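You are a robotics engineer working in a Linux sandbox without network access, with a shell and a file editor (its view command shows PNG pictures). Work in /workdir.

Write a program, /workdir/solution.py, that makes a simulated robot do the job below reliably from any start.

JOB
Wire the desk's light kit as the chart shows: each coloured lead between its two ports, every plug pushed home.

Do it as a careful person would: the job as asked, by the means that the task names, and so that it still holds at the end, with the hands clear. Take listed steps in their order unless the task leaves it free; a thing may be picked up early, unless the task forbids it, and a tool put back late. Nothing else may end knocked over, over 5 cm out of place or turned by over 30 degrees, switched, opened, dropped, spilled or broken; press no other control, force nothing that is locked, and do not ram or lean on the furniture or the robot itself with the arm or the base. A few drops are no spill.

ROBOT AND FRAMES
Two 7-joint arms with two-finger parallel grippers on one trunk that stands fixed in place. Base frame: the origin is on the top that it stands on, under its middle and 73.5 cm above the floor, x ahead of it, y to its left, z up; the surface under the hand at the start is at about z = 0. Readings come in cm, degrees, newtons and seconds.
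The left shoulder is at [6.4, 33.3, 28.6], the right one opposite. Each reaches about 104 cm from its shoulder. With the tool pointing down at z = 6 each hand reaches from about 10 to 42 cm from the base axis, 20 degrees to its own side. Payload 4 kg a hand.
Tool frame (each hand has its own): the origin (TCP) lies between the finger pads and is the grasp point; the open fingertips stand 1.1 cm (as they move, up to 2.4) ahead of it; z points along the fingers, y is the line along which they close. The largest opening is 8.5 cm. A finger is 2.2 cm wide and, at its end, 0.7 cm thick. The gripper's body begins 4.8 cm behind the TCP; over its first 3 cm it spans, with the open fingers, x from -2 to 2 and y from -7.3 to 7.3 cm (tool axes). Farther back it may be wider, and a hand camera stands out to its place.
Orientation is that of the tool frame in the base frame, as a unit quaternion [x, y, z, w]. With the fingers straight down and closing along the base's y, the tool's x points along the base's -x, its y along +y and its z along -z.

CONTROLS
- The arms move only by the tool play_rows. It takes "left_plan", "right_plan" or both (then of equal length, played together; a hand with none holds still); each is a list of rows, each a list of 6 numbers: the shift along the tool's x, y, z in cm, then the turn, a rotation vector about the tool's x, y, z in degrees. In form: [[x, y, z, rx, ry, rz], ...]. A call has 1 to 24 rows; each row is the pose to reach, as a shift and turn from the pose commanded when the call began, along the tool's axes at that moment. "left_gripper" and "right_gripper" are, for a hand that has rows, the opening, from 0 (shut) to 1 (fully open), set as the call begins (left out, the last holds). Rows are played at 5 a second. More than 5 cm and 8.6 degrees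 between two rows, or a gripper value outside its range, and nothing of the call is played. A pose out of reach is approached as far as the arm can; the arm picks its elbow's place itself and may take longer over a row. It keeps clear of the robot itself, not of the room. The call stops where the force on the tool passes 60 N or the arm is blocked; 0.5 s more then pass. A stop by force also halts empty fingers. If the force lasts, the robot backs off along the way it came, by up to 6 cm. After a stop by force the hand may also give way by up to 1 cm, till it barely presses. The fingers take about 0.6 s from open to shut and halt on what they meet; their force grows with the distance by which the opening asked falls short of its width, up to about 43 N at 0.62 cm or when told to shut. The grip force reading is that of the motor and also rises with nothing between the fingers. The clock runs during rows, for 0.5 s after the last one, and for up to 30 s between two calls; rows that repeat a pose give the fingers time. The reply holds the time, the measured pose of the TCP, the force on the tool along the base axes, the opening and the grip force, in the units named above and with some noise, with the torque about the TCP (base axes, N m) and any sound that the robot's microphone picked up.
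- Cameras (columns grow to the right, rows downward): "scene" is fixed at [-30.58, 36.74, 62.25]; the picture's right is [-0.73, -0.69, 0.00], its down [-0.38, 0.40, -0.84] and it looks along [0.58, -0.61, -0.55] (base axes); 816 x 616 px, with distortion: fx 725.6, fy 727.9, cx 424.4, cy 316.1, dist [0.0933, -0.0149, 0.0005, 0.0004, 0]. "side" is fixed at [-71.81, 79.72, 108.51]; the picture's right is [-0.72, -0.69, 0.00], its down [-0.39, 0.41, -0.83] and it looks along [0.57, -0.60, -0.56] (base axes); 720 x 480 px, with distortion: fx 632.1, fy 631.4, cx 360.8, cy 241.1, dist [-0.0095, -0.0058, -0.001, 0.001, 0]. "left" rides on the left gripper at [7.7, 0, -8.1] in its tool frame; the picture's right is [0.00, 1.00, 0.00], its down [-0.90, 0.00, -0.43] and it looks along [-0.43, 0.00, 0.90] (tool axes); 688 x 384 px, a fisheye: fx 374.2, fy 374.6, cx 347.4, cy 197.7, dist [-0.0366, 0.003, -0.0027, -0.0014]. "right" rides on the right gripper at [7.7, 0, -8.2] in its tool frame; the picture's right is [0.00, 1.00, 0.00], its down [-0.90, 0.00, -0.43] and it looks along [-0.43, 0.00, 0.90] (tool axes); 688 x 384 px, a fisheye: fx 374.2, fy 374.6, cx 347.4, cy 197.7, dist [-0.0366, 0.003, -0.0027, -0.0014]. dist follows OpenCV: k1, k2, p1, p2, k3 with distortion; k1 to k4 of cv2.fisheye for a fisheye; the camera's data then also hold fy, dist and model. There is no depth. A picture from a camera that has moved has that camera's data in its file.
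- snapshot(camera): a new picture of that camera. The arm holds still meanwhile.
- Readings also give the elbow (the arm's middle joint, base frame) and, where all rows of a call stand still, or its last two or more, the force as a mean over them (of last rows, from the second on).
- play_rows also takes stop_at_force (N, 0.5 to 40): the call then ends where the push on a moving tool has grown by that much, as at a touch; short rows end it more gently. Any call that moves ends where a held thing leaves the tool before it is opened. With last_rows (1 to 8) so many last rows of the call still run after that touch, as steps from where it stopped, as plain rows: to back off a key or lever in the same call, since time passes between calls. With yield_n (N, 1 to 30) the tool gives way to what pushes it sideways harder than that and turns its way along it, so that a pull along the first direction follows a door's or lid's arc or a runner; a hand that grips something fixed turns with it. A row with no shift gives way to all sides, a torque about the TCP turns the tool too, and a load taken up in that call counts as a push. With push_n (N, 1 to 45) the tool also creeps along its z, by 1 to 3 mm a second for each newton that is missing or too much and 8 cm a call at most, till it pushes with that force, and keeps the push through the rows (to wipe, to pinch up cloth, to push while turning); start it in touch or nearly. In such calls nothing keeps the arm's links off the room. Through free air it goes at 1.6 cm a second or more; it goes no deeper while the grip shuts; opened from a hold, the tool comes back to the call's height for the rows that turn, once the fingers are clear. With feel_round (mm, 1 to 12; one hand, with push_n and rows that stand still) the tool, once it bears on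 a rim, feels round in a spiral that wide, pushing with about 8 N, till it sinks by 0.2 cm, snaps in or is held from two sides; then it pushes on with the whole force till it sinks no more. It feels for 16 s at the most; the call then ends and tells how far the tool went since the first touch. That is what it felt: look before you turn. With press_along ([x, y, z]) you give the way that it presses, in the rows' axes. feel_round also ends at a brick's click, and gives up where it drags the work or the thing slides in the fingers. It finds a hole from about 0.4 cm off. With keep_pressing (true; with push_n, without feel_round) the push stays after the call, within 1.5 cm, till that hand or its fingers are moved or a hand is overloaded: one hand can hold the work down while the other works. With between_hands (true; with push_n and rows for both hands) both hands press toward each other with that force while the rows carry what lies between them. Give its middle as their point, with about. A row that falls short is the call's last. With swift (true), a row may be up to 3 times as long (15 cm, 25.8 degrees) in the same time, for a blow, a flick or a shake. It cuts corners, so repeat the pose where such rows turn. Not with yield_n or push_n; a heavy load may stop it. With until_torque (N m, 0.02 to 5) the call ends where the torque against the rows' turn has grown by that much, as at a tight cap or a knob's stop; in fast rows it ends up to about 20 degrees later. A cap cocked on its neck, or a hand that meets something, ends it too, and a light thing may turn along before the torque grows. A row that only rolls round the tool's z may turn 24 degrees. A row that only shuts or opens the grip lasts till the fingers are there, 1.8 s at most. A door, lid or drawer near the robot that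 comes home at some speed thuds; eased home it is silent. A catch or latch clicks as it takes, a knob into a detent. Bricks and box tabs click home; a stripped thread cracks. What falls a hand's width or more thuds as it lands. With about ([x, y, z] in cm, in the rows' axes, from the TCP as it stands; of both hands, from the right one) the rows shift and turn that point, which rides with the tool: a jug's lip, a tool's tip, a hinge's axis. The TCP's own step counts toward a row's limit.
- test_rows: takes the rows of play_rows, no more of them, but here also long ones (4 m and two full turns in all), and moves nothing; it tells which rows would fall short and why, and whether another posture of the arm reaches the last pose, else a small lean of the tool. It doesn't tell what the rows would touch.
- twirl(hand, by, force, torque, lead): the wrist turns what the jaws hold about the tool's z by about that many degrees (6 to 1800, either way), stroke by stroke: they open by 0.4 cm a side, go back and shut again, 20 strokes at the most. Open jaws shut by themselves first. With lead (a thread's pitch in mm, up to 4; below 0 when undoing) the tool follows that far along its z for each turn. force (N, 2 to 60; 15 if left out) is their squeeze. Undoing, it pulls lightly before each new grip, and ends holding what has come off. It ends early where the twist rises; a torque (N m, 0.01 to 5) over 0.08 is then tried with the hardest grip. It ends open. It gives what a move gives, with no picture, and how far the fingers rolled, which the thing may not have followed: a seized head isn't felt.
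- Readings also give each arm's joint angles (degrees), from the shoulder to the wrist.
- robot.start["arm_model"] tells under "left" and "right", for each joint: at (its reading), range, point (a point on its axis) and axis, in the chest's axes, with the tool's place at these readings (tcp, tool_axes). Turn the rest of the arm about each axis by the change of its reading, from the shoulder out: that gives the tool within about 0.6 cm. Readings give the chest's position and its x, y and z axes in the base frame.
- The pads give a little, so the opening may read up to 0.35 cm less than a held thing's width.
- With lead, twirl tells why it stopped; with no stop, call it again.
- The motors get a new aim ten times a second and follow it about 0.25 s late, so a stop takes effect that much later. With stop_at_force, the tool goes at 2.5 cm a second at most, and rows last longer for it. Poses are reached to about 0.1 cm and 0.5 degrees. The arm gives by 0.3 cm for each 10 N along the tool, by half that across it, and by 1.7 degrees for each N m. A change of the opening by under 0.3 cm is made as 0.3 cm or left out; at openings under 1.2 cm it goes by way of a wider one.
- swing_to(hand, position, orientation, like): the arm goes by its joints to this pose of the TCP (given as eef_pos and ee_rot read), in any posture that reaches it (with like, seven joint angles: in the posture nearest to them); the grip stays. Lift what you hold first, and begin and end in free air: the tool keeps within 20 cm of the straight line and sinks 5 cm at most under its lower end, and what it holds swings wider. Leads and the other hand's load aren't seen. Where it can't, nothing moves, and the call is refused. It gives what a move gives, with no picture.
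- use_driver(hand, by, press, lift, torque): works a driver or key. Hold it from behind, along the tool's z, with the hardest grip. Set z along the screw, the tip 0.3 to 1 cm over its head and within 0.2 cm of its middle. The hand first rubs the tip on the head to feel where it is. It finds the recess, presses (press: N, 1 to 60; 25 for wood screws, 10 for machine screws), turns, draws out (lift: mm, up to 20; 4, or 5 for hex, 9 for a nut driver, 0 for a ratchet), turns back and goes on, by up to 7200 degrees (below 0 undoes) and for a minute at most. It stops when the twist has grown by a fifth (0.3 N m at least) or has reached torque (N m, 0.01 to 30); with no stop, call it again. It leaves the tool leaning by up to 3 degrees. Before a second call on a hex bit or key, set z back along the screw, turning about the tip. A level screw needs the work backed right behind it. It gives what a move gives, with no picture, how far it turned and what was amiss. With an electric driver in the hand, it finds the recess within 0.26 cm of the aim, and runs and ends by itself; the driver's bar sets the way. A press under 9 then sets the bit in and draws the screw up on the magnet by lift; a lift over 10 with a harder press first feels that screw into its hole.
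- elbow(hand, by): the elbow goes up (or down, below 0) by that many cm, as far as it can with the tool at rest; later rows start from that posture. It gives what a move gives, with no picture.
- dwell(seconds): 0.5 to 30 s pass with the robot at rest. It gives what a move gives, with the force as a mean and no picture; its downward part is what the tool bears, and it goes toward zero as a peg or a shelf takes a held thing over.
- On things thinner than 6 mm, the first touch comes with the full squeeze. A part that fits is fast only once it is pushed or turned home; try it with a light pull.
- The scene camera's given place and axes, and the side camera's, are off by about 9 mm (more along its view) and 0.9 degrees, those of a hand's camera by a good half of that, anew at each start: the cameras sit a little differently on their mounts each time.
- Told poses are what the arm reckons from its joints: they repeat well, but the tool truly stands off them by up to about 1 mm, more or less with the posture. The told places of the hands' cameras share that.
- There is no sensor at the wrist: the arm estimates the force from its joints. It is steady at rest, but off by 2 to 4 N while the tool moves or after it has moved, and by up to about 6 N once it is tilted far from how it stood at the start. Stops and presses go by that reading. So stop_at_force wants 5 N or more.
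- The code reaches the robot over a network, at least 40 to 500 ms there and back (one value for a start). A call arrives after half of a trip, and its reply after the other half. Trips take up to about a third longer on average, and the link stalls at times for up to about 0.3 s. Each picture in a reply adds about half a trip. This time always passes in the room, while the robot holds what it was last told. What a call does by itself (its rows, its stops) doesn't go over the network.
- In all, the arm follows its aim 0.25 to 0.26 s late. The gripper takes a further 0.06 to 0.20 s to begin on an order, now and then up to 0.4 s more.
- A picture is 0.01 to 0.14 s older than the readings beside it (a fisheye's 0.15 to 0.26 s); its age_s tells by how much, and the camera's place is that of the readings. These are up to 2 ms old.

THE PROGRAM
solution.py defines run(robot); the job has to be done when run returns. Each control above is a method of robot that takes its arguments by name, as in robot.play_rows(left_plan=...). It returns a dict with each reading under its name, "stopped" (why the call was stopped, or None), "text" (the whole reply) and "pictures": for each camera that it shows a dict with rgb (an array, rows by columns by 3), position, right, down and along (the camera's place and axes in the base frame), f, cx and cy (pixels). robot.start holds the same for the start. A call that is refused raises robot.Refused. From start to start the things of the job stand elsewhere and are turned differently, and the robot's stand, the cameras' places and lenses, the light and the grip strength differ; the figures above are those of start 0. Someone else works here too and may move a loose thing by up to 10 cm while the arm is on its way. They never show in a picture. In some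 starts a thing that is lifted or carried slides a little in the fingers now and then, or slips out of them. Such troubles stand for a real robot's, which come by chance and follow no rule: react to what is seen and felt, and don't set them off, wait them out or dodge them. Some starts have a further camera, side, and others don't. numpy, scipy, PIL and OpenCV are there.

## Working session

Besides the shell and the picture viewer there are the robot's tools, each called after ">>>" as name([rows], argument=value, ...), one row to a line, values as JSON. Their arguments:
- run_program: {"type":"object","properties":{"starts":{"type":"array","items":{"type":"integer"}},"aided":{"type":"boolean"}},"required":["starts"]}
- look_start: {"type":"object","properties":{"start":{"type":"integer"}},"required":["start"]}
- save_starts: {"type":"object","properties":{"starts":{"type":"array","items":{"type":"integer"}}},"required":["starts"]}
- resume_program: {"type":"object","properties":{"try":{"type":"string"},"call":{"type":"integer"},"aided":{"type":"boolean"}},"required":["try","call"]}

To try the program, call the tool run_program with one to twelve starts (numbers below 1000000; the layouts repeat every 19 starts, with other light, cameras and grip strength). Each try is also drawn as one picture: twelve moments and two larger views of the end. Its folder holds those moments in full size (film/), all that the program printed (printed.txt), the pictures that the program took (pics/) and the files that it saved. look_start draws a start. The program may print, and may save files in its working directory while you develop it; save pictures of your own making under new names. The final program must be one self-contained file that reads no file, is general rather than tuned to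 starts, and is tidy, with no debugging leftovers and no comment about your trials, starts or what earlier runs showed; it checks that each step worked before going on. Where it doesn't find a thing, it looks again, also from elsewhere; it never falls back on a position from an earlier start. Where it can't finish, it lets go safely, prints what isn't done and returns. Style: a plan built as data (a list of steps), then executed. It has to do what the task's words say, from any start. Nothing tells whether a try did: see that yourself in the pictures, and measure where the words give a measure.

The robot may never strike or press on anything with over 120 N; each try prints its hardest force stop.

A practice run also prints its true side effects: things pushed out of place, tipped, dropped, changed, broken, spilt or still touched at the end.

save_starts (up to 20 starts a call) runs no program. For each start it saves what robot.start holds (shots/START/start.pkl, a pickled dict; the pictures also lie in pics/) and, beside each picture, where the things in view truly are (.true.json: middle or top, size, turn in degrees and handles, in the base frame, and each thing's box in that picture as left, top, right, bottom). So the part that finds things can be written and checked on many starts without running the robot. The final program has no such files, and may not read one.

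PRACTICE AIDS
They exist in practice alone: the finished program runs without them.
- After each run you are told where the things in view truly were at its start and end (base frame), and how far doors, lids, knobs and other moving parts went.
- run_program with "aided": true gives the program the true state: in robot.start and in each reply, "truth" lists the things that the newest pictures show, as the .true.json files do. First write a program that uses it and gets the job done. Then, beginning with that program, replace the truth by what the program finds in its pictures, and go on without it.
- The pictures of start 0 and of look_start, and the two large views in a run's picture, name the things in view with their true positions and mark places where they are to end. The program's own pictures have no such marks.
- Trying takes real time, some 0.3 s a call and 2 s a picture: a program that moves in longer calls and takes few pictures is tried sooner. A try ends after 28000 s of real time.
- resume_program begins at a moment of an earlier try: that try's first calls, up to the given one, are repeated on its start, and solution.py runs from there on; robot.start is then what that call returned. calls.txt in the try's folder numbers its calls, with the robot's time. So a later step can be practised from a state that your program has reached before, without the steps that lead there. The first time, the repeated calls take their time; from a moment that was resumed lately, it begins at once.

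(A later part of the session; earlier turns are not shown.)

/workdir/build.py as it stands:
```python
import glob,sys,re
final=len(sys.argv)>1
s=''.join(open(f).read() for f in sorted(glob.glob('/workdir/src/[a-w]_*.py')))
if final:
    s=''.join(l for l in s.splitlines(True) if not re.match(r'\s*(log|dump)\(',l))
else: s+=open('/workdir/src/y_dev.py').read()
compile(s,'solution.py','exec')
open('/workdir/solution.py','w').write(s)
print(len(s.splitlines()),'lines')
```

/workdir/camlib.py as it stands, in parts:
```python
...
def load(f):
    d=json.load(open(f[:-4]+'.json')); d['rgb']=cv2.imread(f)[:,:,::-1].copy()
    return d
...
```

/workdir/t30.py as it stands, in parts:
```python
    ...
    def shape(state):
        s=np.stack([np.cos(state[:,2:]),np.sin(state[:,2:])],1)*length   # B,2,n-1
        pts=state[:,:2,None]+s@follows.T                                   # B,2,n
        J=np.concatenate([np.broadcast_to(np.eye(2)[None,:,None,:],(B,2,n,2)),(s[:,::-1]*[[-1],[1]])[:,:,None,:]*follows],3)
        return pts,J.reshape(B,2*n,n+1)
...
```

```bash
cd /workdir; sed -n 261,480p src/g_plan.py
```

```text
        """Ways to take the plug to the port that have room and seem in reach, the best first."""
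        found = []
        for play in plays:
            opening = 2 * (half_body(plug.colour)[1] + play)
            p, R, _ = plug_holds(plug.colour, opening)
            p, R = plug.world(p), plug.axes @ R
            room = crowding(clearance(p, R, opening, balls, True) - margin) + 5 * (0.7 - play) ** 2
            eases = {hand: hand.ease_from_above(p, R) - margin for hand in self.hands}
            found += [Carry(plug, (p[k], R[k]), opening, goal, cost + room[k] + 0.15 * max(0, 3 - eases[hand][k]) ** 2,
                            hand, CARRY_HEIGHT - plug.centre[2], port, roll)
                      for k, hand, roll, goal, cost in self.arrivals(plug.colour, port, opening)
                      if room[k] < 50 and eases[hand][k] > 0]
        return sorted(found, key=lambda carry: carry.cost)

    def with_postures(self, carries):
        """Those of the carries for which their arm has a posture, the best first."""
        found = []
        for hand in self.hands:
            mine, kinds = [], set()
            for carry in carries:
                kind = tuple(np.round(np.r_[carry.grasp[1][:, :2].ravel() * 20, carry.goal[1][:, :2].ravel() * 20,
                                            carry.goal[0] / 3]))
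                if carry.hand is hand and kind not in kinds and len(mine) < 28 and not any(map(carry.resembles, self.barred)):
                    mine.append(carry)
                    kinds.add(kind)
            if mine:
                postures, strains = hand.chain.postures([x.path(hand.board) for x in mine], hand.obstacles, hand.joints)
                found += [replace(carry, posture=q, cost=carry.cost + 0.1 * strain)
                          for carry, q, strain in zip(mine, postures, strains) if strain < 100]
        return sorted(found, key=lambda carry: carry.cost)

    def own_balls(self, plug, beyond):
        """The plug's partner, and its cord from some centimetres on."""
        return np.vstack([plug_balls(self.partner(plug)), with_radius(self.cord_from(plug)[beyond:], 0.24)])

    def covering(self, plug):
        """What the lead will span once this plug is home: its whole loop, or one leg of it."""
        if self.partner(plug).port:
            return self.loops[plug.colour]
        y = PORTS[self.port_for(plug)][0]
        return self.board.world([(0, y - 0.4, 3), (-9, y - 0.4, 3), (-9, y + 0.4, 3), (0, y + 0.4, 3)])

    def trapped(self, plug, area):
        """For the other plugs on the desk, how surely each would come to lie under the area."""
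        return [(risk_under([other.centre], area, 1.8)[0], other) for other in self.loose if other is not plug and not other.port]

    def ways_after(self, plug, balls, nearer=0.0, wider=0.0):
        """Ways for the partner of this plug from where it is likely to lie, or near there, once this one is home."""
        y = PORTS[self.port_for(plug)][0]
        offset = self.board.local(self.partner(plug).centre)[1] - y
        side, pulled = np.sign(offset), np.clip((abs(offset) - 6) / 14, 0, 1)
        centre = [-10.5 - (3 - nearer) * pulled, y + side * (10 + 6.5 * pulled + wider), half_body(plug.colour)[2]]
        axes = turn(self.board.yaw + side * (57 + (35 - 5 * nearer) * pulled))
        port = next(name for name in WIRING[plug.colour] if name != self.port_for(plug))
        return self.insertions(Plug(plug.colour, self.board.world(centre), axes), port, balls, (0.45,))

    def stranding(self, plug):
        """How likely it is that plugging this one in first drags its partner to where no arm can take it."""
        return np.mean([not self.ways_after(plug, self.fixed, *off) for off in ((0, 0), (4, 0), (0, 2), (4, 2))])

    def harm(self, plug):
        """How much trouble it makes for the rest of the job to plug this one in now."""
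        colour, loop, area = plug.colour, self.loops[plug.colour], self.covering(plug)
        waiting = {other.colour for other in self.loose} - {colour}
        harm = 8 * sum(risk for risk, _ in self.trapped(plug, area))
        harm += 2 * sum(risk for risk, other in self.trapped(plug, loop) if other.colour != colour)
        harm += 1.5 * sum(depth_in(self.leads[other].cord, loop).max() > 0 for other in waiting)
        harm += 4 * len(self.under[colour] & waiting)
        harm += 6 * sum(crosses(self.route(other, self.port_for(other)), area) and crosses(self.line_to(other), area)
                        for other in self.loose if side_by_side(colour, other.colour))
        if not self.partner(plug).port:
            ways = self.ways_after(plug, self.others(colour))
            harm += 2 + (min(0.5 * ways[0].cost, 2.5) if ways else 3)
            harm += 14 * max(0.0, self.stranding(plug) - self.stranding(self.partner(plug)))
        return harm

    def plugging(self, plug, port):
        """The ways to plug this one in from where it lies; none if it should rather be laid elsewhere first."""
        tried, shifted = self.tries[port, "plug"], self.tries[port, "shift"]
        if plug.quality <= 0.7 or tried > 2 + 2 * shifted or (shifted < 3 and self.hooks(plug.colour, self.route(plug, port))):
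            return []
        long_way = not plug.port and 180 < abs(self.sweep(plug, headings_along(self.line_to(plug)))) < 250 and shifted < 3
        balls = np.vstack([self.others(plug.colour), self.own_balls(plug, 4)])
        return [replace(carry, long_way=long_way) for carry in self.insertions(plug, port, balls)]

    def choose(self):
        """The carries that would serve best now, the best first."""
        direct, ranked = {plug: self.plugging(plug, self.port_for(plug)) for plug in self.loose}, []
        for plug, ways in direct.items():
            port = self.port_for(plug)
            harm = self.harm(plug) + 1.5 * self.tries[port, "plug"] + 1.5 * self.tries[port, "shift"] * (not ways)
            # A lead that can't be taken at either end has to be moved sooner or later, so that counts for less.
            detour = 6 if ways or direct.get(self.partner(plug)) else 3
            ranked.append((harm + (ways[0].cost if ways else detour), harm, detour, plug))
            log('  rank', plug.colour, port, plug.centre, round(plug.yaw), round(plug.quality, 2), 'harm', round(harm, 1), 'way', round(ways[0].cost, 1) if ways else None)
        lowest, best = np.inf, []
        for estimate, harm, detour, plug in sorted(ranked, key=lambda entry: entry[0]):
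            if estimate < lowest:
                cost, ways = self.work_out(plug, self.with_postures(direct[plug]), detour)
                if harm + cost < lowest:
                    lowest, best = harm + cost, ways
        return best if best and best[0].cost < 20 else self.unplugging() or best

    def unplugging(self):
        """A last resort: ways to take out a plug whose cord covers a loose one, and to lay it on the desk."""
        def distance(plug):
            return min(np.linalg.norm((self.line_to(plug)[-8:] - other.centre)[:, :2], axis=1).min() for other in self.loose)

        homes = [plug for lead in self.leads.values() for plug in lead.plugs
                 if plug.home and self.loose and distance(plug) < 4 and not self.tries[plug.port, "unplug"]]
        return next(filter(None, map(self.shifts, sorted(homes, key=distance))), [])

    def work_out(self, plug, ways, detour):
        """The cost and the carries of dealing with this plug next, which may mean moving it, or one in its way, first."""
        if not ways:
            ways = self.shifts(plug)
            return detour + max(0, ways[0].cost - 9) if ways else np.inf, ways
        area = self.covering(plug)
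        for risk, other in self.trapped(plug, area):
            if risk > 0.7 and self.tries[self.port_for(other), "shift"] < 2 + 3 * self.tries[self.port_for(plug), "unplug"]:
                freeing = self.shifts(other, area if other.colour == plug.colour else self.loops[plug.colour])
                return (ways[0].cost, freeing) if freeing and freeing[0].cost < 15 else (ways[0].cost + 8, ways)
        return ways[0].cost, ways

    def handholds(self, plug, line, balls):
        """Places on the line of the lead where fingers have room and reach: cost, index on the line, pose, opening, arm."""
        found, bodies, lead = [], {0: self.partner(plug), len(line) - 1: plug}, self.leads[plug.colour]
        plain = lead.plain[::-1 if lead.plugs[0] is plug else 1]
        places = [i for i, body in bodies.items() if body.quality > 0.7 and not body.port] \
            + [i for i in range(2, len(line) - 2) if plain[i - 1] > 0.6]
        for i in [len(line) - 1] if plug.port else places:
            heading = bodies[i].axes[:, 0] if i in bodies else line[i + 1] - line[i - 1]
            yaw = np.degrees(np.arctan2(heading[1], heading[0]))
            choices = list(product((180, 0), (0, 10, -10, 20, -20), (0, 12, -12) if i in bodies else (0,)))
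            opening, *depth = (2 * half_body(plug.colour)[1] + 0.8,) if i in bodies else (1.7, 1.5, 0.0)
            p, R, _ = map(np.array, zip(*[grasp_pose(line[i], yaw + flip, lean, roll, opening, *depth)
                                          for flip, lean, roll in choices]))
            costs = crowding(clearance(p, R, opening, balls) - 0.1) + 0.8 * (i not in bodies) + 0.08 * (len(line) - i) \
                + 3 * (line[i, 2] > 1) + [(lean / 14) ** 2 + 0.15 * abs(roll) + 100 * (abs(lean) + abs(roll) > 30)
                                          + 0.4 * (np.cos(np.radians(yaw + flip)) > 0.5) for flip, lean, roll in choices]
            for hand in self.hands:
                ease = hand.ease_from_above(p, R)
                found += [(costs[k] + 0.15 * max(0, 3 - ease[k]) ** 2 + 0.5 * (hand is not self.hand), i, (p[k], R[k]), opening, hand)
                          for k in np.flatnonzero((costs < 50) & (ease > 0))]
        return found

    def tugs(self, plug, line, balls):
        """Moves of the lead picked by chance, that an arm can make: the carry, its index on the line, its shift and twist."""
        holds, found = self.handholds(plug, line, balls), []
        leads = self.others(plug.colour)[len(self.fixed):]
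        overhead = np.linalg.norm(line[:, None, :2] - leads[leads[:, 2] > 2, :2], axis=2).min(initial=9) < 1.5
        odds = np.exp(-np.array([hold[0] for hold in holds]) / 2)
        for k in self.chance.choice(len(holds), 2500, p=odds / odds.sum()) if holds else ():
            cost, i, grasp, opening, hand = holds[k]
            shift, twist = self.chance.uniform(2, 14) * np.exp(2j * np.pi * self.chance.random()), self.chance.normal(0, 22)
            place = line[i] + [shift.real, shift.imag, 0.15 - bool(plug.port) * (PORT_HEIGHT - half_body(plug.colour)[2])]
            taut = self.partner(plug).home and np.linalg.norm(place - line[1]) > 0.92 * (i - 1)
            if len(found) < 500 and not taut and on_mat(self.board, place):
                goal = carried(grasp, (line[i], np.eye(3)), (place, turn(twist)))
                if hand.ease_from_above(goal[0][None], goal[1][None]) > 0.5:
                    body = {0: self.partner(plug), len(line) - 1: plug}.get(i)
                    carry = Carry(body or plug, grasp, opening, goal, cost + 0.12 * abs(shift) + 0.01 * abs(twist), hand,
                                  0.8 if overhead or plug.port else 2.5, cord_point=None if body else line[i])
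                    found.append((carry, i, shift, twist))
        return found

    def prospect(self, plug, port, balls):
        """How badly a plug would lie for plugging in, allowing for its coming to lie a little off."""
        ways = self.insertions(plug, port, balls, (0.45,))
        if ways:
            safe = self.insertions(plug, port, balls, (0.45,), margin=1.0)
            return 0.4 * min(ways[0].cost, 7) + (0.3 * min(safe[0].cost, 7) if safe else 3)
        p, R = (np.array([x]) for x in grasp_pose(plug.centre, plug.yaw + 180, 0, 0, 2.8)[:2])
        return 9 + 2 * max(0, 1.5 - clearance(p, R, 2.8, balls, True)[0]) \
            + 0.4 * max(0, 3 - max(hand.ease(p, R)[0] for hand in self.hands))

    def drawbacks(self, plug, line, lines, headings, tightest, avoid):
        """What is wrong with each of the ways in which the lead could come to lie, apart from its plug's place."""
        partner, others = self.partner(plug), self.others(plug.colour)[len(self.fixed)::2]
        crossings = np.linalg.norm(lines[:, :, None, :2] - others[:, :2], axis=3).min(2, initial=9) < 0.9
        costs = 0.25 * np.minimum(crossings.sum(1), 8) + 3 * np.maximum(0, 2.5 - np.linalg.norm(lines[:, -1] - plug.centre, axis=1))
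        costs += 30 * np.maximum(0, ((headings[:, 5:] - headings[:, :-5]) ** 2).sum(1) / 25 - 0.45)
        costs += 35 * np.maximum(0, tightest - max(0.43, bending(headings_along(line)) + 0.05))
        costs += 0.04 * np.maximum(0, abs(self.sweep(plug, headings)) - 130)
        costs += 6 * (~on_mat(self.board, lines) & on_mat(self.board, line)).sum(1)
        costs += 1.5 * np.maximum(0, self.board.local(lines[:, 0])[:, 0] - max(-5, self.board.local(partner.centre)[0] + 0.2))
        areas = [(0.4, self.loops[other]) for other in {x.colour for x in self.loose} - {plug.colour}]
        for (weight, area), end in product(areas + [(4.6, avoid)] * (avoid is not None), (-1,) if partner.home else (-1, 0)):
            costs += weight * risk_under(lines[:, end], area, 2.5)
        return costs

    def shifts(self, plug, avoid=None):
        """Ways to lay the plug where it can be picked up, by pulling at its lead, the best first."""
        colour, port, partner, line = plug.colour, self.port_for(plug), self.partner(plug), self.line_to(plug)
        balls = np.vstack([self.others(colour)] + [plug_balls(partner)] * bool(partner.port))
        tugs = self.tugs(plug, line, balls)
        if not tugs:
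            return []
        carries, *moves = zip(*tugs)
        lines, headings, tightest = dragged(line, partner.home, *map(np.array, moves))
        costs = self.drawbacks(plug, line, lines, headings, tightest, avoid) + [carry.cost for carry in carries]
        prospects, found = {}, []
        for k in np.argsort(costs)[:300]:
            laid = Plug(colour, lines[k, -1] * [1, 1, 0] + UP * half_body(colour)[2], turn(np.degrees(headings[k, -1])))
            spot = (*np.round(laid.centre[:2]), round(laid.yaw / 15))
            if spot not in prospects:
                prospects[spot] = self.prospect(laid, port, balls) + 8 * self.hooks(colour, self.route(laid, port))
            found.append(replace(carries[k], cost=costs[k] + prospects[spot], outcome=(laid.centre, round(laid.yaw), prospects[spot], costs[k] - carries[k].cost, tightest[k])))
        found = [self.with_room(carry, balls) for carry in sorted(found, key=lambda x: x.cost)[:80]]
        return self.with_postures(sorted((carry for carry in found if carry.cost < 100), key=lambda x: x.cost))

    def with_room(self, carry, balls):
        """The shift with a cost for what the fingers would run into, and with the widest opening that they can let go by."""
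        p, R = map(np.array, zip(*spread(carry.path(self.board)[3:-1], 1.5, 20)))
        cost = 100 * (clearance(p, R, carry.opening, self.fixed).min() < 0.1) + 8 * self.hooks(carry.plug.colour, p) \
            + 7 * max(0, 0.4 - clearance(p, R, carry.opening, balls).min())
        wide = [opening for opening in (2.6, 3.4, 4.2) if clearance(p[-1:], R[-1:], opening, balls)[0] > 0.3]
        return replace(carry, cost=carry.cost + cost, release=max(wide, default=0.0))
```

```bash
cd /workdir; cat src/h_job.py src/y_dev.py
```

```text
# ---------------------------------------------------------------- the steps

# Views of the ports: the camera's yaw and lean, how far it is before them, and the end of the row that it favours.
PORT_VIEWS = [(90, 0, 10, 0), (50, 8, 13, 0), (0, 12, 15, 1), (0, 12, 15, -1), (-50, 8, 13, 0), (-90, 0, 10, 0)]
MOST_CARRIES = 45


class Setback(Exception):
    """A step did not come off."""


def require(condition, trouble):
    if not condition:
        raise Setback(trouble)


def camera_at(p, R):
    """The tool pose that puts the hand's camera at p."""
    return p - R @ CAMERA_PLACE, R


class Job:
    """The steps of the job, and what is known between them. A step may return further steps to be done next."""

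    def __init__(self, robot):
        self.left, self.right = self.hands = [Hand(robot, side) for side in ("left", "right")]
        for hand, other in (self.hands, self.hands[::-1]):
            hand.obstacles = np.vstack([MAST_BALLS, other.rest_balls])
        self.hand, self.port_views, self.calibrated, self.barred = self.right, [], [], []
        self.views, self.leads, self.under, self.tries = [], {}, {}, Counter()
        self.clicked = {}  # for each port where a plug clicked home, how far short of home it seemed at the next look
        self.carry, self.held, self.vain_looks = None, None, 0

    def missing(self):
        """The ports whose plugs were not seen to be home at the last look."""
        home = {plug.port for lead in self.leads.values() for plug in lead.plugs if plug.home}
        return [(colour, port) for colour, ports in WIRING.items() for port in ports if port not in home]

    def park(self):
        require(self.hand.travel(*self.hand.rest, self.hand.rest_joints), "the arm did not get to its resting place")

    def use(self, hand):
        """Hands the desk over to this arm."""
        if hand is not self.hand:
            self.park()
            self.hand = hand

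    def seek_board(self):
        """Looks for the row of ports, from one place after another."""
        for x, y in [(17, -16), (14, 2), (20, -30), (11, -14), (24, -12)]:
            if self.hand.travel(*camera_at([x, y, 20], tool_down(0, 12))) and (board := find_board(self.hand.look())):
                self.left.board = self.right.board = board
                return
        raise Setback("the kit's board was not found")

    def view_ports(self):
        """Takes pictures of the empty ports from several sides, where this arm gets a good view with ease."""
        hand, board = self.hand, self.hand.board
        hand.grip(2)
        for yaw, lean, back, end in PORT_VIEWS:
            R, places = tool_down(yaw * hand.outward, lean), board.world([(-back, y, 20) for y in range(-27, 40, 3)])
            rays = np.array([board.port(name) for name in PORTS]) - places[:, None]
            across, down, ahead = np.moveaxis(rays @ R @ CAMERA_AXES, 2, 0)
            shown = ((abs(across) < 1.1 * ahead) & (abs(down) < 0.48 * ahead) & (np.linalg.norm(rays, axis=2) < 32)).sum(1)
            poses = [camera_at(place, R) for place in places]
            postures, strains = hand.chain.postures([[pose] for pose in poses], hand.obstacles, hand.joints)
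            k = np.argmax(shown - 0.08 * strains + 0.15 * end * hand.outward * places[:, 1])
            if strains[k] < 100 and shown[k] and hand.travel(*poses[k], postures[k]):
                self.port_views.append((hand.look(), self.hands.index(hand)))

    def calibrate(self):
        """Works out where the ports are, and how each hand's camera sits on its mount."""
        require(self.port_views, "the ports were not seen")
        for hand, fit in zip(self.hands, adjust(*zip(*self.port_views), self.hand.board)):
            if fit:
                hand.mount, hand.board = fit
                self.calibrated.append(hand)
        require(self.calibrated, "the pictures of the ports do not agree")

    def plugged(self, views, colour):
        """The plugs of this colour that are seen in their ports."""
        board, found = self.hand.board, []
        for port in WIRING[colour]:
            home = seated_plug(board, colour, port)
            plug = fit_plug(views, board, home, [0.5, 0.05, 0, 0, 0, 1])
            short = (home.centre - plug.centre) @ board.axes[:, 0]
            log('   port', port, round(plug.quality, 2), round(short, 2), port in self.clicked)
            if plug.quality < (0.45 if port in self.clicked else 0.75) or short > 1:
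                self.clicked.pop(port, None)
                continue
            if self.clicked.get(port) is None and port in self.clicked:
                self.clicked[port] = min(short, 0.1)
            found.append(replace(plug, home=short < self.clicked.get(port, -0.1) + 0.2))
        return found

    def survey(self):
        """Looks down on the desk till all the leads are made out, or there is no further place to look from."""
        if self.hand not in self.calibrated:
            self.use(self.calibrated[0])
        hand, board = self.hand, self.hand.board
        views = self.views = []
        for stations in ([(-1, 15, 36), (-1, -13, 36)], [(-6, 28, 32), (-6, 1, 32), (-6, -26, 32)]):
            places = board.world(stations)
            places[:, 1] = np.clip(places[:, 1], hand.base[1] - 58, hand.base[1] + 58)
            for place in places[::1 if hand.aim[0][1] > places[:, 1].mean() else -1]:
                if hand.travel(*camera_at(place, tool_down(180, -5))):
                    if hand.width < 8:
                        hand.grip(8.5)
                    views.append(hand.look())
            require(views, "the arm did not get over the desk")
            self.leads = {colour: find_lead(views, board, colour, self.plugged(views, colour)) for colour in WIRING}
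            if all(lead.plugs and all(x.home or x.quality > 0.7 for x in lead.plugs) for lead in self.leads.values()):
                break
        found = {colour: lead for colour, lead in self.leads.items() if lead.plugs}
        self.under = {colour: {other for other in found if other != colour and lies_under(views, lead, found[other])}
                      for colour, lead in found.items()}
        log('  under', self.under)

    def decide(self):
        """Lists the steps of the next carry; none once the job is done."""
        if not self.missing() or sum(self.tries.values()) >= MOST_CARRIES:
            return []
        planner = Planner(self.calibrated, self.hand, self.leads, self.under, self.tries, self.barred)
        ways = planner.choose()
        if not ways:
            self.tries["look"] += 1
            self.vain_looks += 1
            other = self.calibrated[self.calibrated.index(self.hand) - 1]
            return [(self.use, other), (self.survey,), (self.decide,)] if self.vain_looks < 4 else []
        first, self.vain_looks = ways[0], 0
        self.tries[planner.port_for(first.plug), "plug" if first.port else "unplug" if first.plug.home else "shift"] += 1
        log('CARRY', first.plug.colour, first.port, first.hand.side, first.plug.centre, round(first.plug.yaw), 'grasp', first.grasp[0], first.grasp[1][:, 2], 'FWD' if first.grasp[1][:, 0] @ first.plug.axes[:, 0] < 0 else 'REV', 'goal', first.goal[0], first.cord_point, round(first.cost, 1), round(first.opening, 1), first.roll, first.posture.round())
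        log('OUTCOME', first.outcome, round(np.degrees(Rot.from_matrix(first.goal[1] @ first.grasp[1].T).as_rotvec()[2])), bool(planner.partner(first.plug).port), first.lift) if not first.port else 0
        return [(self.use, first.hand), (self.approach, [way for way in ways if way.hand is first.hand][:4]),
                (self.take_aim,), (self.pinch,), (self.bring,), (self.push_home if first.port else self.set_down,),
                (self.let_go,), (self.survey,), (self.decide,)]

    def approach(self, ways):
        """Goes over the plug, for the first of these ways that the arm can follow to its end."""
        for self.carry in ways:
            hover, *rest = self.carry.path(self.hand.board)
            self.hand.grip(self.carry.opening)
            if self.hand.travel(*hover, self.carry.posture) and self.hand.can_follow(*rest):
                return
            self.barred.append(self.carry)
        raise Setback("the arm can't follow the way")

    def take_aim(self):
        """Checks from close by that the lead still lies there, and corrects the grasp."""
        hand, carry = self.hand, self.carry
        view, old = hand.look(), carry.plug
        if carry.cord_point is None:
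            plug = fit_plug([view], hand.board, old, [0.4, 0.4, 0, 0, 0, 8])
            log('    aim', plug.centre - old.centre, round(plug.yaw - old.yaw, 1), round(plug.quality, 2))
            require(plug.quality > 0.65 and np.linalg.norm(plug.centre - old.centre) < 0.9, "the plug is not where it was")
            plug = plug if plug.port else tilted([*self.views, view], hand.board, plug)
            carry.plug, carry.grasp = plug, carried(carry.grasp, (old.centre, old.axes), (plug.centre, plug.axes))
        else:
            p, R = carry.grasp
            offset = cord_offset(view, hand.board, old.colour, carry.cord_point, R[:, 1])
            log('    aim cord', offset)
            require(offset is not None, "the cord is not where it was")
            carry.grasp = p + offset * R[:, 1], R

    def pinch(self):
        hand, carry = self.hand, self.carry
        p, R = carry.grasp
        hand.move((p - 6 * R[:, 2], R))
        arrived = hand.move((p, R), step=0.4, stop_at_force=7)
        require(np.linalg.norm(hand.pose[0] - p) < (0.4 if arrived else 0.25), "the fingers came down on something")
        hand.grip(0)
        self.held = Plug(carry.plug.colour, (carry.plug.centre - hand.pose[0]) @ R * [1, 0, 1], R.T @ carry.plug.axes)
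        require(self.has_hold(), "the fingers did not close on what they were meant to")

    def has_hold(self):
        if self.carry.cord_point is not None:
            return 0.12 < self.hand.width < 0.8
        return abs(self.hand.width - 2 * half_body(self.held.colour)[1]) < 0.22

    def bring(self):
        """Lifts what is held and takes it over its goal, giving up if the cord is caught on something."""
        arrived = self.hand.move(*self.carry.path(self.hand.board)[2:-2], step=0.5, stop_at_force=12)
        require(self.has_hold(), "it slipped out of the fingers")
        self.barred += [] if arrived else [self.carry]
        require(arrived, "the lead is caught, or the arm can't go on")

    def set_down(self):
        self.hand.move(self.carry.goal, step=0.4, stop_at_force=7)
        self.hand.grip(max(self.carry.opening, self.carry.release))
        self.held = None

    def line_up(self, pitch):
        """Looks how the plug sits in the fingers. Gives the tool pose at which it is home, with its nose raised by pitch."""
        hand, (p, R) = self.hand, self.hand.pose
        if np.linalg.norm(hand.aim[0] - p) > 0.12:
            hand.aim = hand.pose
        believed = replace(self.held, centre=p + R @ self.held.centre, axes=R @ self.held.axes)
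        plug = fit_plug([hand.look()], hand.board, believed, [0.3, 0, 0.15, 0, 0, 0])
        log('    held', (plug.centre - believed.centre) @ believed.axes, Rot.from_matrix(believed.axes.T @ plug.axes).as_rotvec(degrees=True), round(plug.quality, 2), 'believed', believed.centre)
        require(plug.quality > 0.4, "the plug is not seen in the fingers")
        home = seated_plug(hand.board, plug.colour, self.carry.port)
        return carried((p, R), (plug.centre, plug.axes), (home.centre, home.axes @ turn(0, pitch, self.carry.roll)))

    def push_home(self):
        """Sets the plug to the port, feels for the hole if it bears on the rim, and pushes till it clicks."""
        hand, inward = self.hand, self.hand.board.axes[:, 0]
        lookout = hand.aim
        for pitch in (0, 7, -7):
            goal, R = self.line_up(pitch)

            def short():
                return (goal - hand.pose[0]) @ inward

            hand.clicked = False
            require(hand.move((goal - 1.6 * inward, R), step=0.5, stop_at_force=12), "the way to the port is barred")
            hand.move((goal + 1.2 * inward, R), step=0.25, stop_at_force=12)
            log('    touch', round(short(), 2), hand.pose[0] - goal)
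            if 0.75 < short() < 1.5 and not hand.clicked and self.has_hold():
                hand.play([hand.aim] * 5, push_n=25, feel_round=4, press_along=(inward @ R).tolist())
                log('    felt', round(short(), 2), hand.pose[0] - goal)
            # The arm gives, so the push grows with the distance by which it is sent past the port.
            seat = hand.pose[0] + short() * inward
            for past in (1.3, 1.9, 2.5):
                if short() < 0.85 and not hand.clicked and self.has_hold() and -hand.force @ inward < 34:
                    hand.move((seat + past * inward, R), step=0.15, stop_at_force=36)
                    log('    pushed', round(short(), 2), hand.pose[0] - goal, hand.clicked)
            hand.move((seat - short() * inward, R), settle=0)
            require(self.has_hold(), "it slipped out of the fingers")
            if hand.clicked:
                self.clicked[self.carry.port] = None
            if hand.clicked or short() < 0.1:
                self.held = None
                return
            require(hand.move((seat - (short() + 2.5) * inward, R), lookout, step=0.4, stop_at_force=30), "the plug is stuck")
        raise Setback("the plug did not go in")

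    def put_back(self):
        """After a setback, lays what the fingers still hold where it came from."""
        hand = self.hand
        if self.held is not None and hand.width > 0.12:
            (p, R), (back, facing) = hand.aim, self.carry.grasp
            if self.carry.plug.port:
                back = back - hand.board.axes[:, 0] * 5 - UP * (PORT_HEIGHT - half_body(self.held.colour)[2])
            if np.linalg.norm(p - back) > 0.5:
                high = max(p[2], back[2] + 2)
                p = p - hand.board.axes[:, 0] * np.clip(hand.board.local(p)[0] + 4, 0, 2) * bool(self.carry.port)
                hand.move((p, R), (np.r_[back[:2], high], facing), (back, facing), step=0.5, stop_at_force=12)
        self.held = None

    def let_go(self):
        """Opens the fingers, no more than there is room for, and takes them up out of the leads."""
        hand = self.hand
        if hand.width < 1.9:
            hand.grip(max(hand.width + 1.0, self.carry.opening if self.carry else 0))
        p, R = hand.aim
        if p[2] < 10:
            hand.move((p - 5 * R[:, 2], R), step=1.5, settle=0)
        hand.move((np.r_[hand.aim[0][:2], max(hand.aim[0][2], 12)], hand.aim[1]), settle=0)
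        if not hand.glide(hand.raised(hand.aim[0], 16)):
            hand.swing(hand.raised(hand.aim[0], 22), hand.aim[1], hand.joints)


def run(robot):
    job = Job(robot)
    opening = [(job.use, job.left), (job.seek_board,), (job.view_ports,), (job.use, job.right), (job.view_ports,),
               (job.calibrate,), (job.use, job.left), (job.survey,), (job.decide,)]
    recovery = [(job.put_back,), (job.let_go,), (job.survey,), (job.decide,)]
    plan, setbacks = list(opening), 0
    while plan:
        step, *arguments = plan.pop(0)
        log(' step', step.__name__, job.hand.side, round(job.hand.reply['clock']))
        try:
            plan = (step(*arguments) or []) + plan
        except (Setback, robot.Refused) as setback:
            print(f"{step.__name__}: {setback}")
            log('SETBACK', step.__name__, setback)
            setbacks += 1
            plan = list(recovery if setbacks < 30 else recovery[:2] if setbacks == 30 else [])
            if not job.calibrated:
                plan = list(opening) if setbacks < 3 else []
    job.hand.travel(*job.hand.rest, job.hand.rest_joints)
    for colour, port in job.missing():
        print(f"Not done: the {colour} plug is not home in {port}.")
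    if not job.missing():
        print("All four leads are wired as the chart shows, with every plug home.")


import pickle, time, os, traceback
LOG = open("log.txt", "w")
SHOTS = []
np.set_printoptions(suppress=True, precision=2, linewidth=220)
def log(*a): print(*a, file=LOG, flush=True)
def dump(hand, reply):
    import inspect
    tag = inspect.stack()[2].function
    pic = dict(reply["pictures"][hand.side]); pic["rgb"] = cv2.imencode(".png", pic["rgb"])[1]
    T = reply.get("truth"); T = T["things"] if isinstance(T, dict) else T
    s = dict(tag=tag, side=hand.side, pic=pic, pose=hand.pose, width=hand.width, truth=T, q=hand.joints, mount=hand.mount, mat=np.tile(np.median(hand.mat_colours, 0), (3000, 1)).astype(np.float16) if len(hand.mat_colours) else hand.mat_colours,
             board=hand.board and (hand.board.x, hand.board.y, hand.board.yaw))
    with open("shots.stream", "ab") as f: pickle.dump(s, f)
    SHOTS.append(0)
    log("    SHOT", len(SHOTS) - 1, tag, [(t["name"][:3], t["centre"], round((t["yaw"] + 270) % 360 - 180), t["tilt"]) for t in T or [] if "plug" in t["name"]] if tag not in ("view_ports", "seek_board") else "")
_run = run
def run(robot):
    try: _run(robot)
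    except BaseException:
        log(traceback.format_exc()); raise
```

```bash
cd /workdir; python build.py; ls shots | tr '\n' ' '; echo; ls runs | tr '\n' ' '; echo; ls shots/1 shots/1/pics; cat mont.py; cat t35.py
```

```text
1558 lines
0 1 10 11 12 13 14 15 16 17 18 2 3 4 5 6 7 8 9 
002_start13 003_start0 004_start0 005_start0 005_start12 005_start15 005_start6 006_start1 006_start10 006_start11 006_start13 006_start16 006_start17 006_start2 006_start3 006_start4 006_start5 006_start8 006_start9 007_start0 007_start19 007_start38 007_start57 008_start0 008_start1 008_start12 009_start0 009_start1 009_start12 009_start2 009_start3 009_start4 009_start5 009_start6 009_start7 009_start8 010_start103 010_start104 010_start105 010_start106 010_start107 010_start108 010_start109 010_start110 010_start111 010_start112 010_start113 011_start113 012_start0 012_start1 012_start2 012_start3 013_start1 013_start2 013_start3 014_start114 014_start115 014_start116 014_start117 014_start118 014_start119 014_start120 014_start121 014_start122 014_start125 014_start129 014_start132 015_start123 015_start124 015_start126 015_start127 015_start128 015_start130 015_start131 015_start141 015_start144 015_start148 015_start151 015_start167 016_start133 016_start136 016_start145 016_start147 016_start160 016_start163 016_start170 016_start186 016_start205 016_start224 016_start243 016_start262 017_start134 017_start135 017_start137 017_start138 017_start139 017_start140 017_start142 017_start143 017_start146 017_start152 017_start155 017_start166 018_start0 018_start1 018_start11 018_start12 018_start15 018_start16 018_start17 018_start18 018_start4 018_start5 018_start7 018_start8 019_start274 019_start277 019_start278 019_start280 019_start281 019_start282 019_start283 019_start284 019_start285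 019_start302 019_start303 019_start321 020_start1 020_start10 020_start11 020_start12 020_start13 020_start14 020_start17 020_start18 020_start2 020_start3 020_start6 020_start9 
shots/1:
pics
start.pkl

shots/1/pics:
000_left.json
000_left.png
000_left.true.json
000_right.json
000_right.png
000_right.true.json
000_scene.json
000_scene.png
000_scene.true.json
000_side.json
000_side.png
000_side.true.json
import pickle,numpy as np,cv2
ims=[]
for i in range(19):
    s=pickle.load(open(f'shots/{i}/start.pkl','rb'))
    im=s['pictures']['scene']['rgb'][:,:,::-1].copy()
    print(i,im.shape,list(s['pictures']),s['left_eef_pos'],s['right_eef_pos'],s['pictures']['scene']['position'],s['pictures']['left']['rgb'].shape,s['pictures']['left']['f'], s['chest position'])
    im=cv2.resize(im,(816,616))
    cv2.putText(im,str(i),(10,40),0,1.2,(0,0,255),3)
    ims.append(im)
ims.append(ims[0]*0)
for k in range(5):
    a=ims[4*k:4*k+4]
    cv2.imwrite(f'v/m{k}.png',np.vstack([np.hstack(a[:2]),np.hstack(a[2:])]))
from t16 import *
# overlays of several states: run:idx ...
ims=[]
for arg in sys.argv[1:]:
    run,idx=arg.split(':');show=None
    if '/' in idx: idx,show=idx.split('/')
    idx=list(map(int,idx.split(',')))
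    J,V,S=replay(run,idx)
    print(arg,J.under)
    for L in J.leads.values(): print('  ',L.colour,[(p.centre.round(1).tolist(),round(p.yaw),round(p.quality,2),p.port) for p in L.plugs])
    print('   truth',[(t['name'][:3],t['centre'],round((t['yaw']+270)%360-180),t['tilt']) for t in S[idx[-1]]['truth'] or [] if 'plug' in t['name'] and abs(t['centre'][2]-3.7)>0.25])
    for k in ([int(c) for c in show] if show else range(2)):
        v=V[k];c=v.pixels(J.hand.board.world([-8,float(np.clip(J.hand.board.local(v.p)[1],-8,14)),0]))
        im=overlay(v,J.leads.values(),2);x=int(np.clip(c[0]*2-350,0,1376-700));y=int(np.clip(c[1]*2-230,0,768-480))
        ims.append(im[y:y+480,x:x+700])
tile(ims,2)
```

View /workdir/start0/pics/000_scene.png

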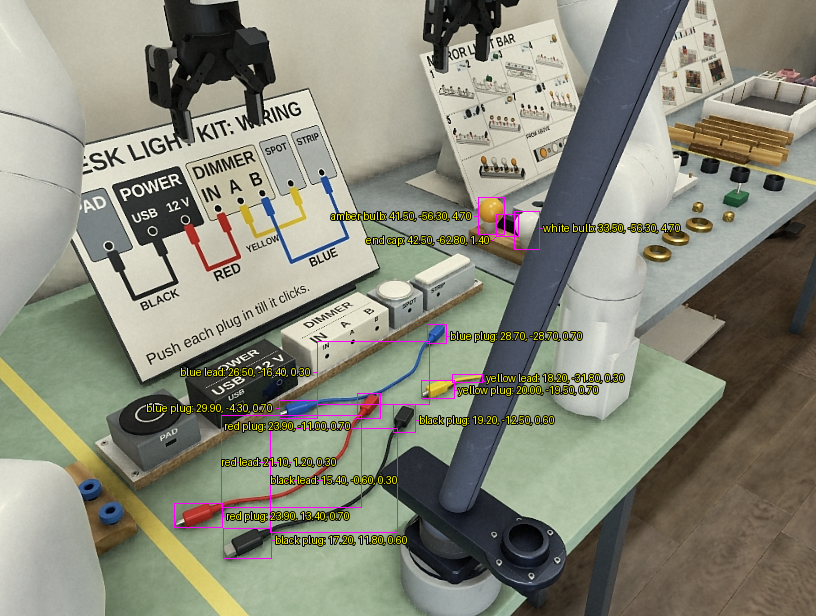

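```bash
cd /workdir; cat > t39.py <<'E'
import pickle,numpy as np,cv2
ims=[]
for i in range(19):
    s=pickle.load(open(f'shots/{i}/start.pkl','rb'))
    im=s['pictures']['scene']['rgb'][:,:,::-1].copy()
    h,w=im.shape[:2]
    im=cv2.resize(im,(816,616))[40:420,0:560]
    im=cv2.resize(im,(392,266),interpolation=cv2.INTER_AREA)
    cv2.putText(im,str(i),(5,25),0,0.8,(0,0,255),2)
    ims.append(im)
ims.append(ims[0]*0)
cv2.imwrite('v/charts.png',np.vstack([np.hstack(ims[4*k:4*k+4]) for k in range(5)]))
E
python t39.py; ls runs/020_start1 runs/020_start1/film
```

```text
runs/020_start1:
calls.txt
film
film.png
log.txt
pics
printed.txt
shots.stream
solution.py

runs/020_start1/film:
00_0s.png
01_39s.png
02_66s.png
03_106s.png
04_144s.png
05_214s.png
06_271s.png
07_380s.png
08_472s.png
09_653s.png
10_768s.png
11_888s.png
```

View /workdir/v/charts.png

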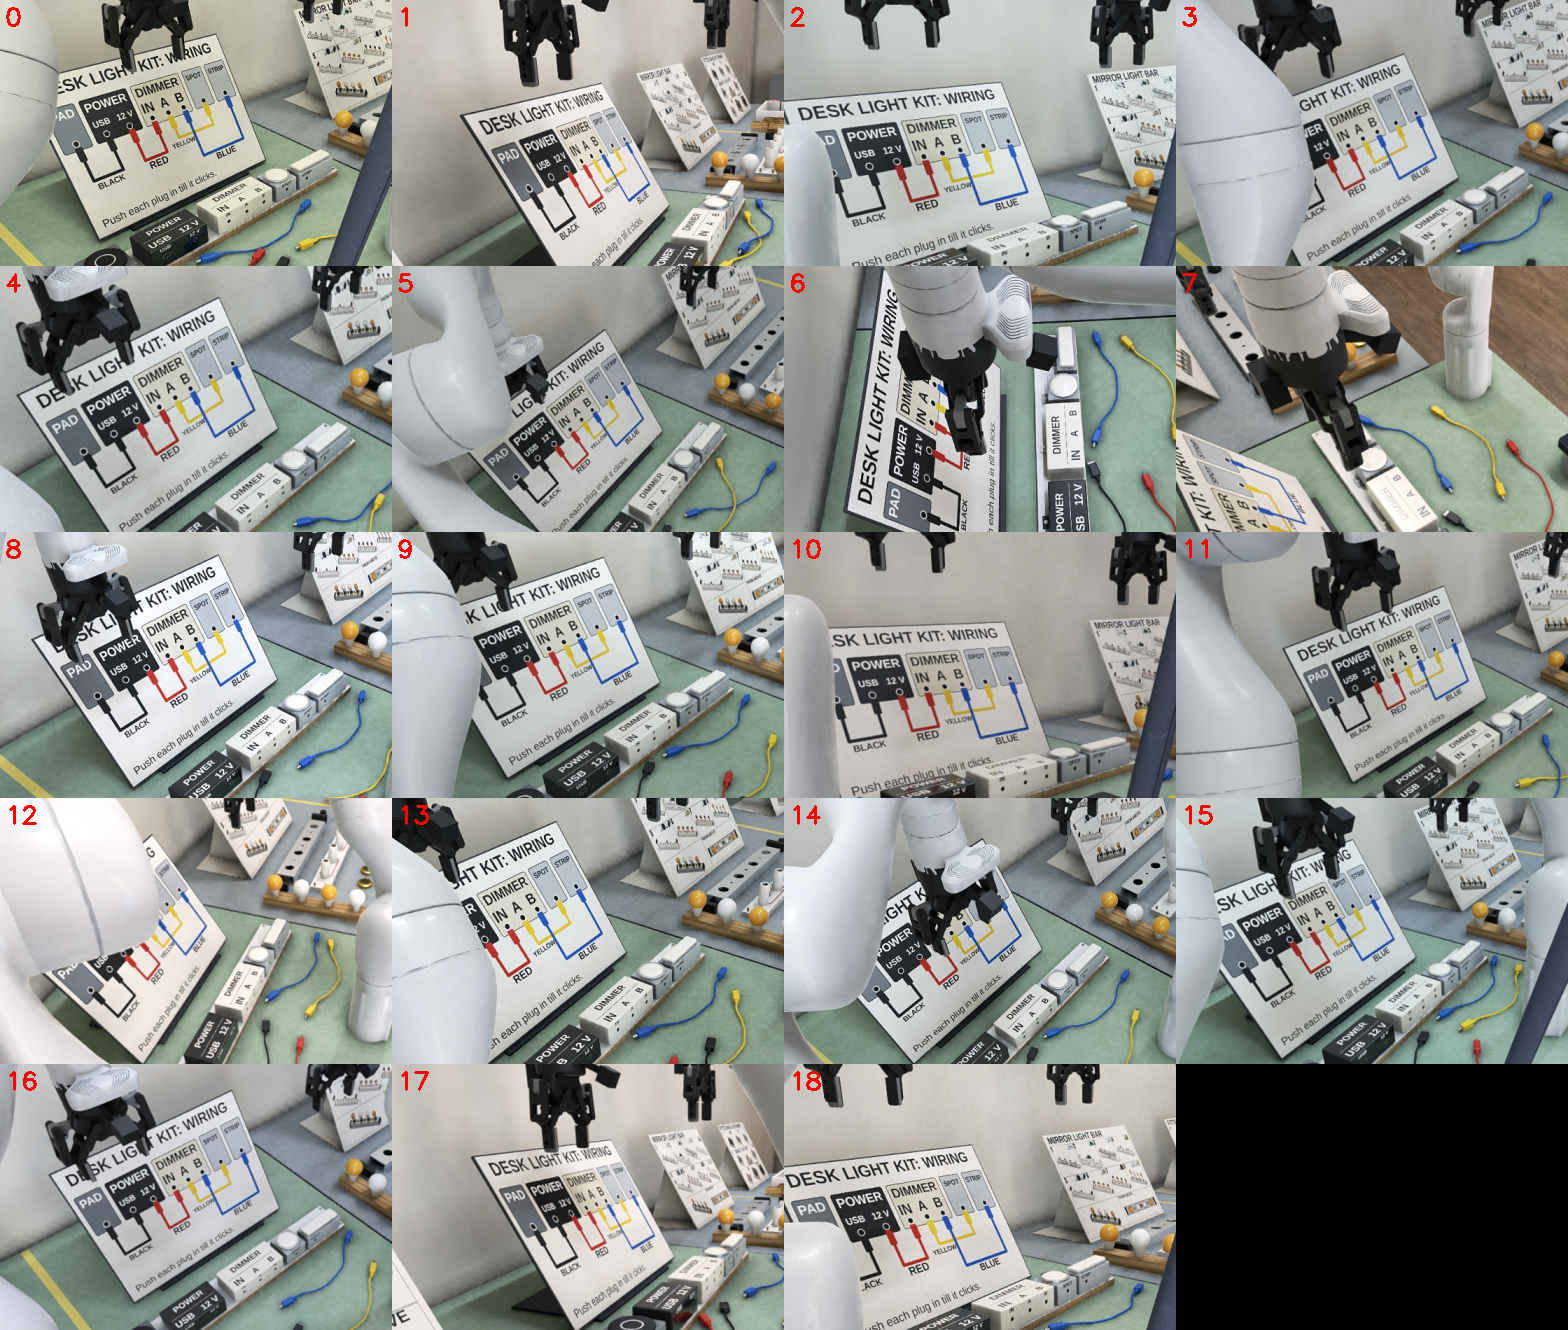

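```bash
cd /workdir; cat > t40.py <<'E'
import pickle,sys,numpy as np,cv2
def shots(run):
    out=[]
    with open(f'runs/{run}/shots.stream','rb') as f:
        while True:
            try: out.append(pickle.load(f))
            except EOFError: return out
ims=[]
for run in sys.argv[1:]:
    S=shots(run)
    row=[]
    for s in S[-2:]:
        im=cv2.imdecode(s['pic']['rgb'],1)[:,:,::-1].copy()
        cv2.putText(im,run,(5,25),0,0.8,(0,0,255),2); row.append(cv2.resize(im,(688,384)))
    ims.append(np.hstack(row))
    T={}
    for s in S[-2:]:
        for t in s['truth'] or []:
            if 'plug' in t['name']: T[(t['name'],round(t['centre'][1]))]=(t['centre'],t['yaw'],t['tilt'],t.get('size'))
    print(run);[print('   ',k[0],v) for k,v in sorted(T.items())]
cv2.imwrite('v/a.png',np.vstack(ims))
E
python t40.py 020_start1 020_start3 020_start9 020_start12
```

```text
020_start1
    black plug ([31.0, 7.2, 3.7], 90.0, 90, [1.7, 1.2, 4.8])
    black plug ([31.0, 16.0, 3.7], 89.0, 91, [1.7, 1.2, 4.8])
    blue plug ([31.0, -28.1, 3.6], -91.0, 93, [1.4, 1.4, 4.8])
    blue plug ([31.0, -15.5, 3.6], -90.0, 93, [1.4, 1.4, 4.8])
    red plug ([31.0, -6.5, 3.7], -90.0, 90, [1.4, 1.4, 4.8])
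    red plug ([31.0, 1.2, 3.7], -90.0, 90, [1.4, 1.4, 4.8])
    yellow plug ([31.0, -22.0, 3.7], -90.0, 90, [1.4, 1.4, 4.8])
    yellow plug ([31.0, -11.0, 3.6], -89.0, 94, [1.4, 1.4, 4.8])
020_start3
    black plug ([31.0, 7.2, 3.6], -90.0, 92, [1.7, 1.2, 4.8])
    black plug ([31.0, 16.0, 3.7], -90.0, 90, [1.7, 1.2, 4.8])
    blue plug ([31.0, -28.0, 3.7], -93.0, 90, [1.4, 1.4, 4.8])
    blue plug ([31.0, -15.5, 3.7], -89.0, 90, [1.4, 1.4, 4.8])
    red plug ([31.0, -6.5, 3.7], -150.0, 90, [1.4, 1.4, 4.8])
    red plug ([31.0, 1.2, 3.7], -90.0, 91, [1.4, 1.4, 4.8])
    yellow plug ([31.0, -22.0, 3.8], -90.0, 87, [1.4, 1.4, 4.8])
    yellow plug ([31.0, -11.0, 3.7], -90.0, 90, [1.4, 1.4, 4.8])
020_start9
    black plug ([31.0, 7.2, 3.6], -90.0, 92, [1.7, 1.2, 4.8])
    black plug ([31.0, 16.0, 3.7], -90.0, 90, [1.7, 1.2, 4.8])
    blue plug ([31.0, -28.1, 3.6], -90.0, 94, [1.4, 1.4, 4.8])
    blue plug ([31.0, -15.5, 3.7], -90.0, 91, [1.4, 1.4, 4.8])
    red plug ([31.0, -6.5, 3.8], -90.0, 88, [1.4, 1.4, 4.8])
    red plug ([31.0, 1.2, 3.7], -90.0, 90, [1.4, 1.4, 4.8])
    yellow plug ([31.0, -22.0, 3.7], 28.0, 90, [1.4, 1.4, 4.8])
    yellow plug ([31.0, -11.0, 3.7], 1.0, 91, [1.4, 1.4, 4.8])
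020_start12
    black plug ([31.0, -12.8, 3.6], -90.0, 94, [1.7, 1.2, 4.8])
    black plug ([31.0, -4.0, 3.7], -90.0, 90, [1.7, 1.2, 4.8])
    blue plug ([31.0, -48.1, 3.7], -90.0, 90, [1.4, 1.4, 4.8])
    blue plug ([31.0, -35.5, 3.7], -90.0, 91, [1.4, 1.4, 4.8])
    red plug ([31.0, -26.5, 3.7], -124.0, 90, [1.4, 1.4, 4.8])
    red plug ([31.0, -18.8, 3.7], 39.0, 91, [1.4, 1.4, 4.8])
    yellow plug ([31.0, -42.0, 3.6], -90.0, 92, [1.4, 1.4, 4.8])
    yellow plug ([31.0, -31.0, 3.7], -90.0, 90, [1.4, 1.4, 4.8])
```

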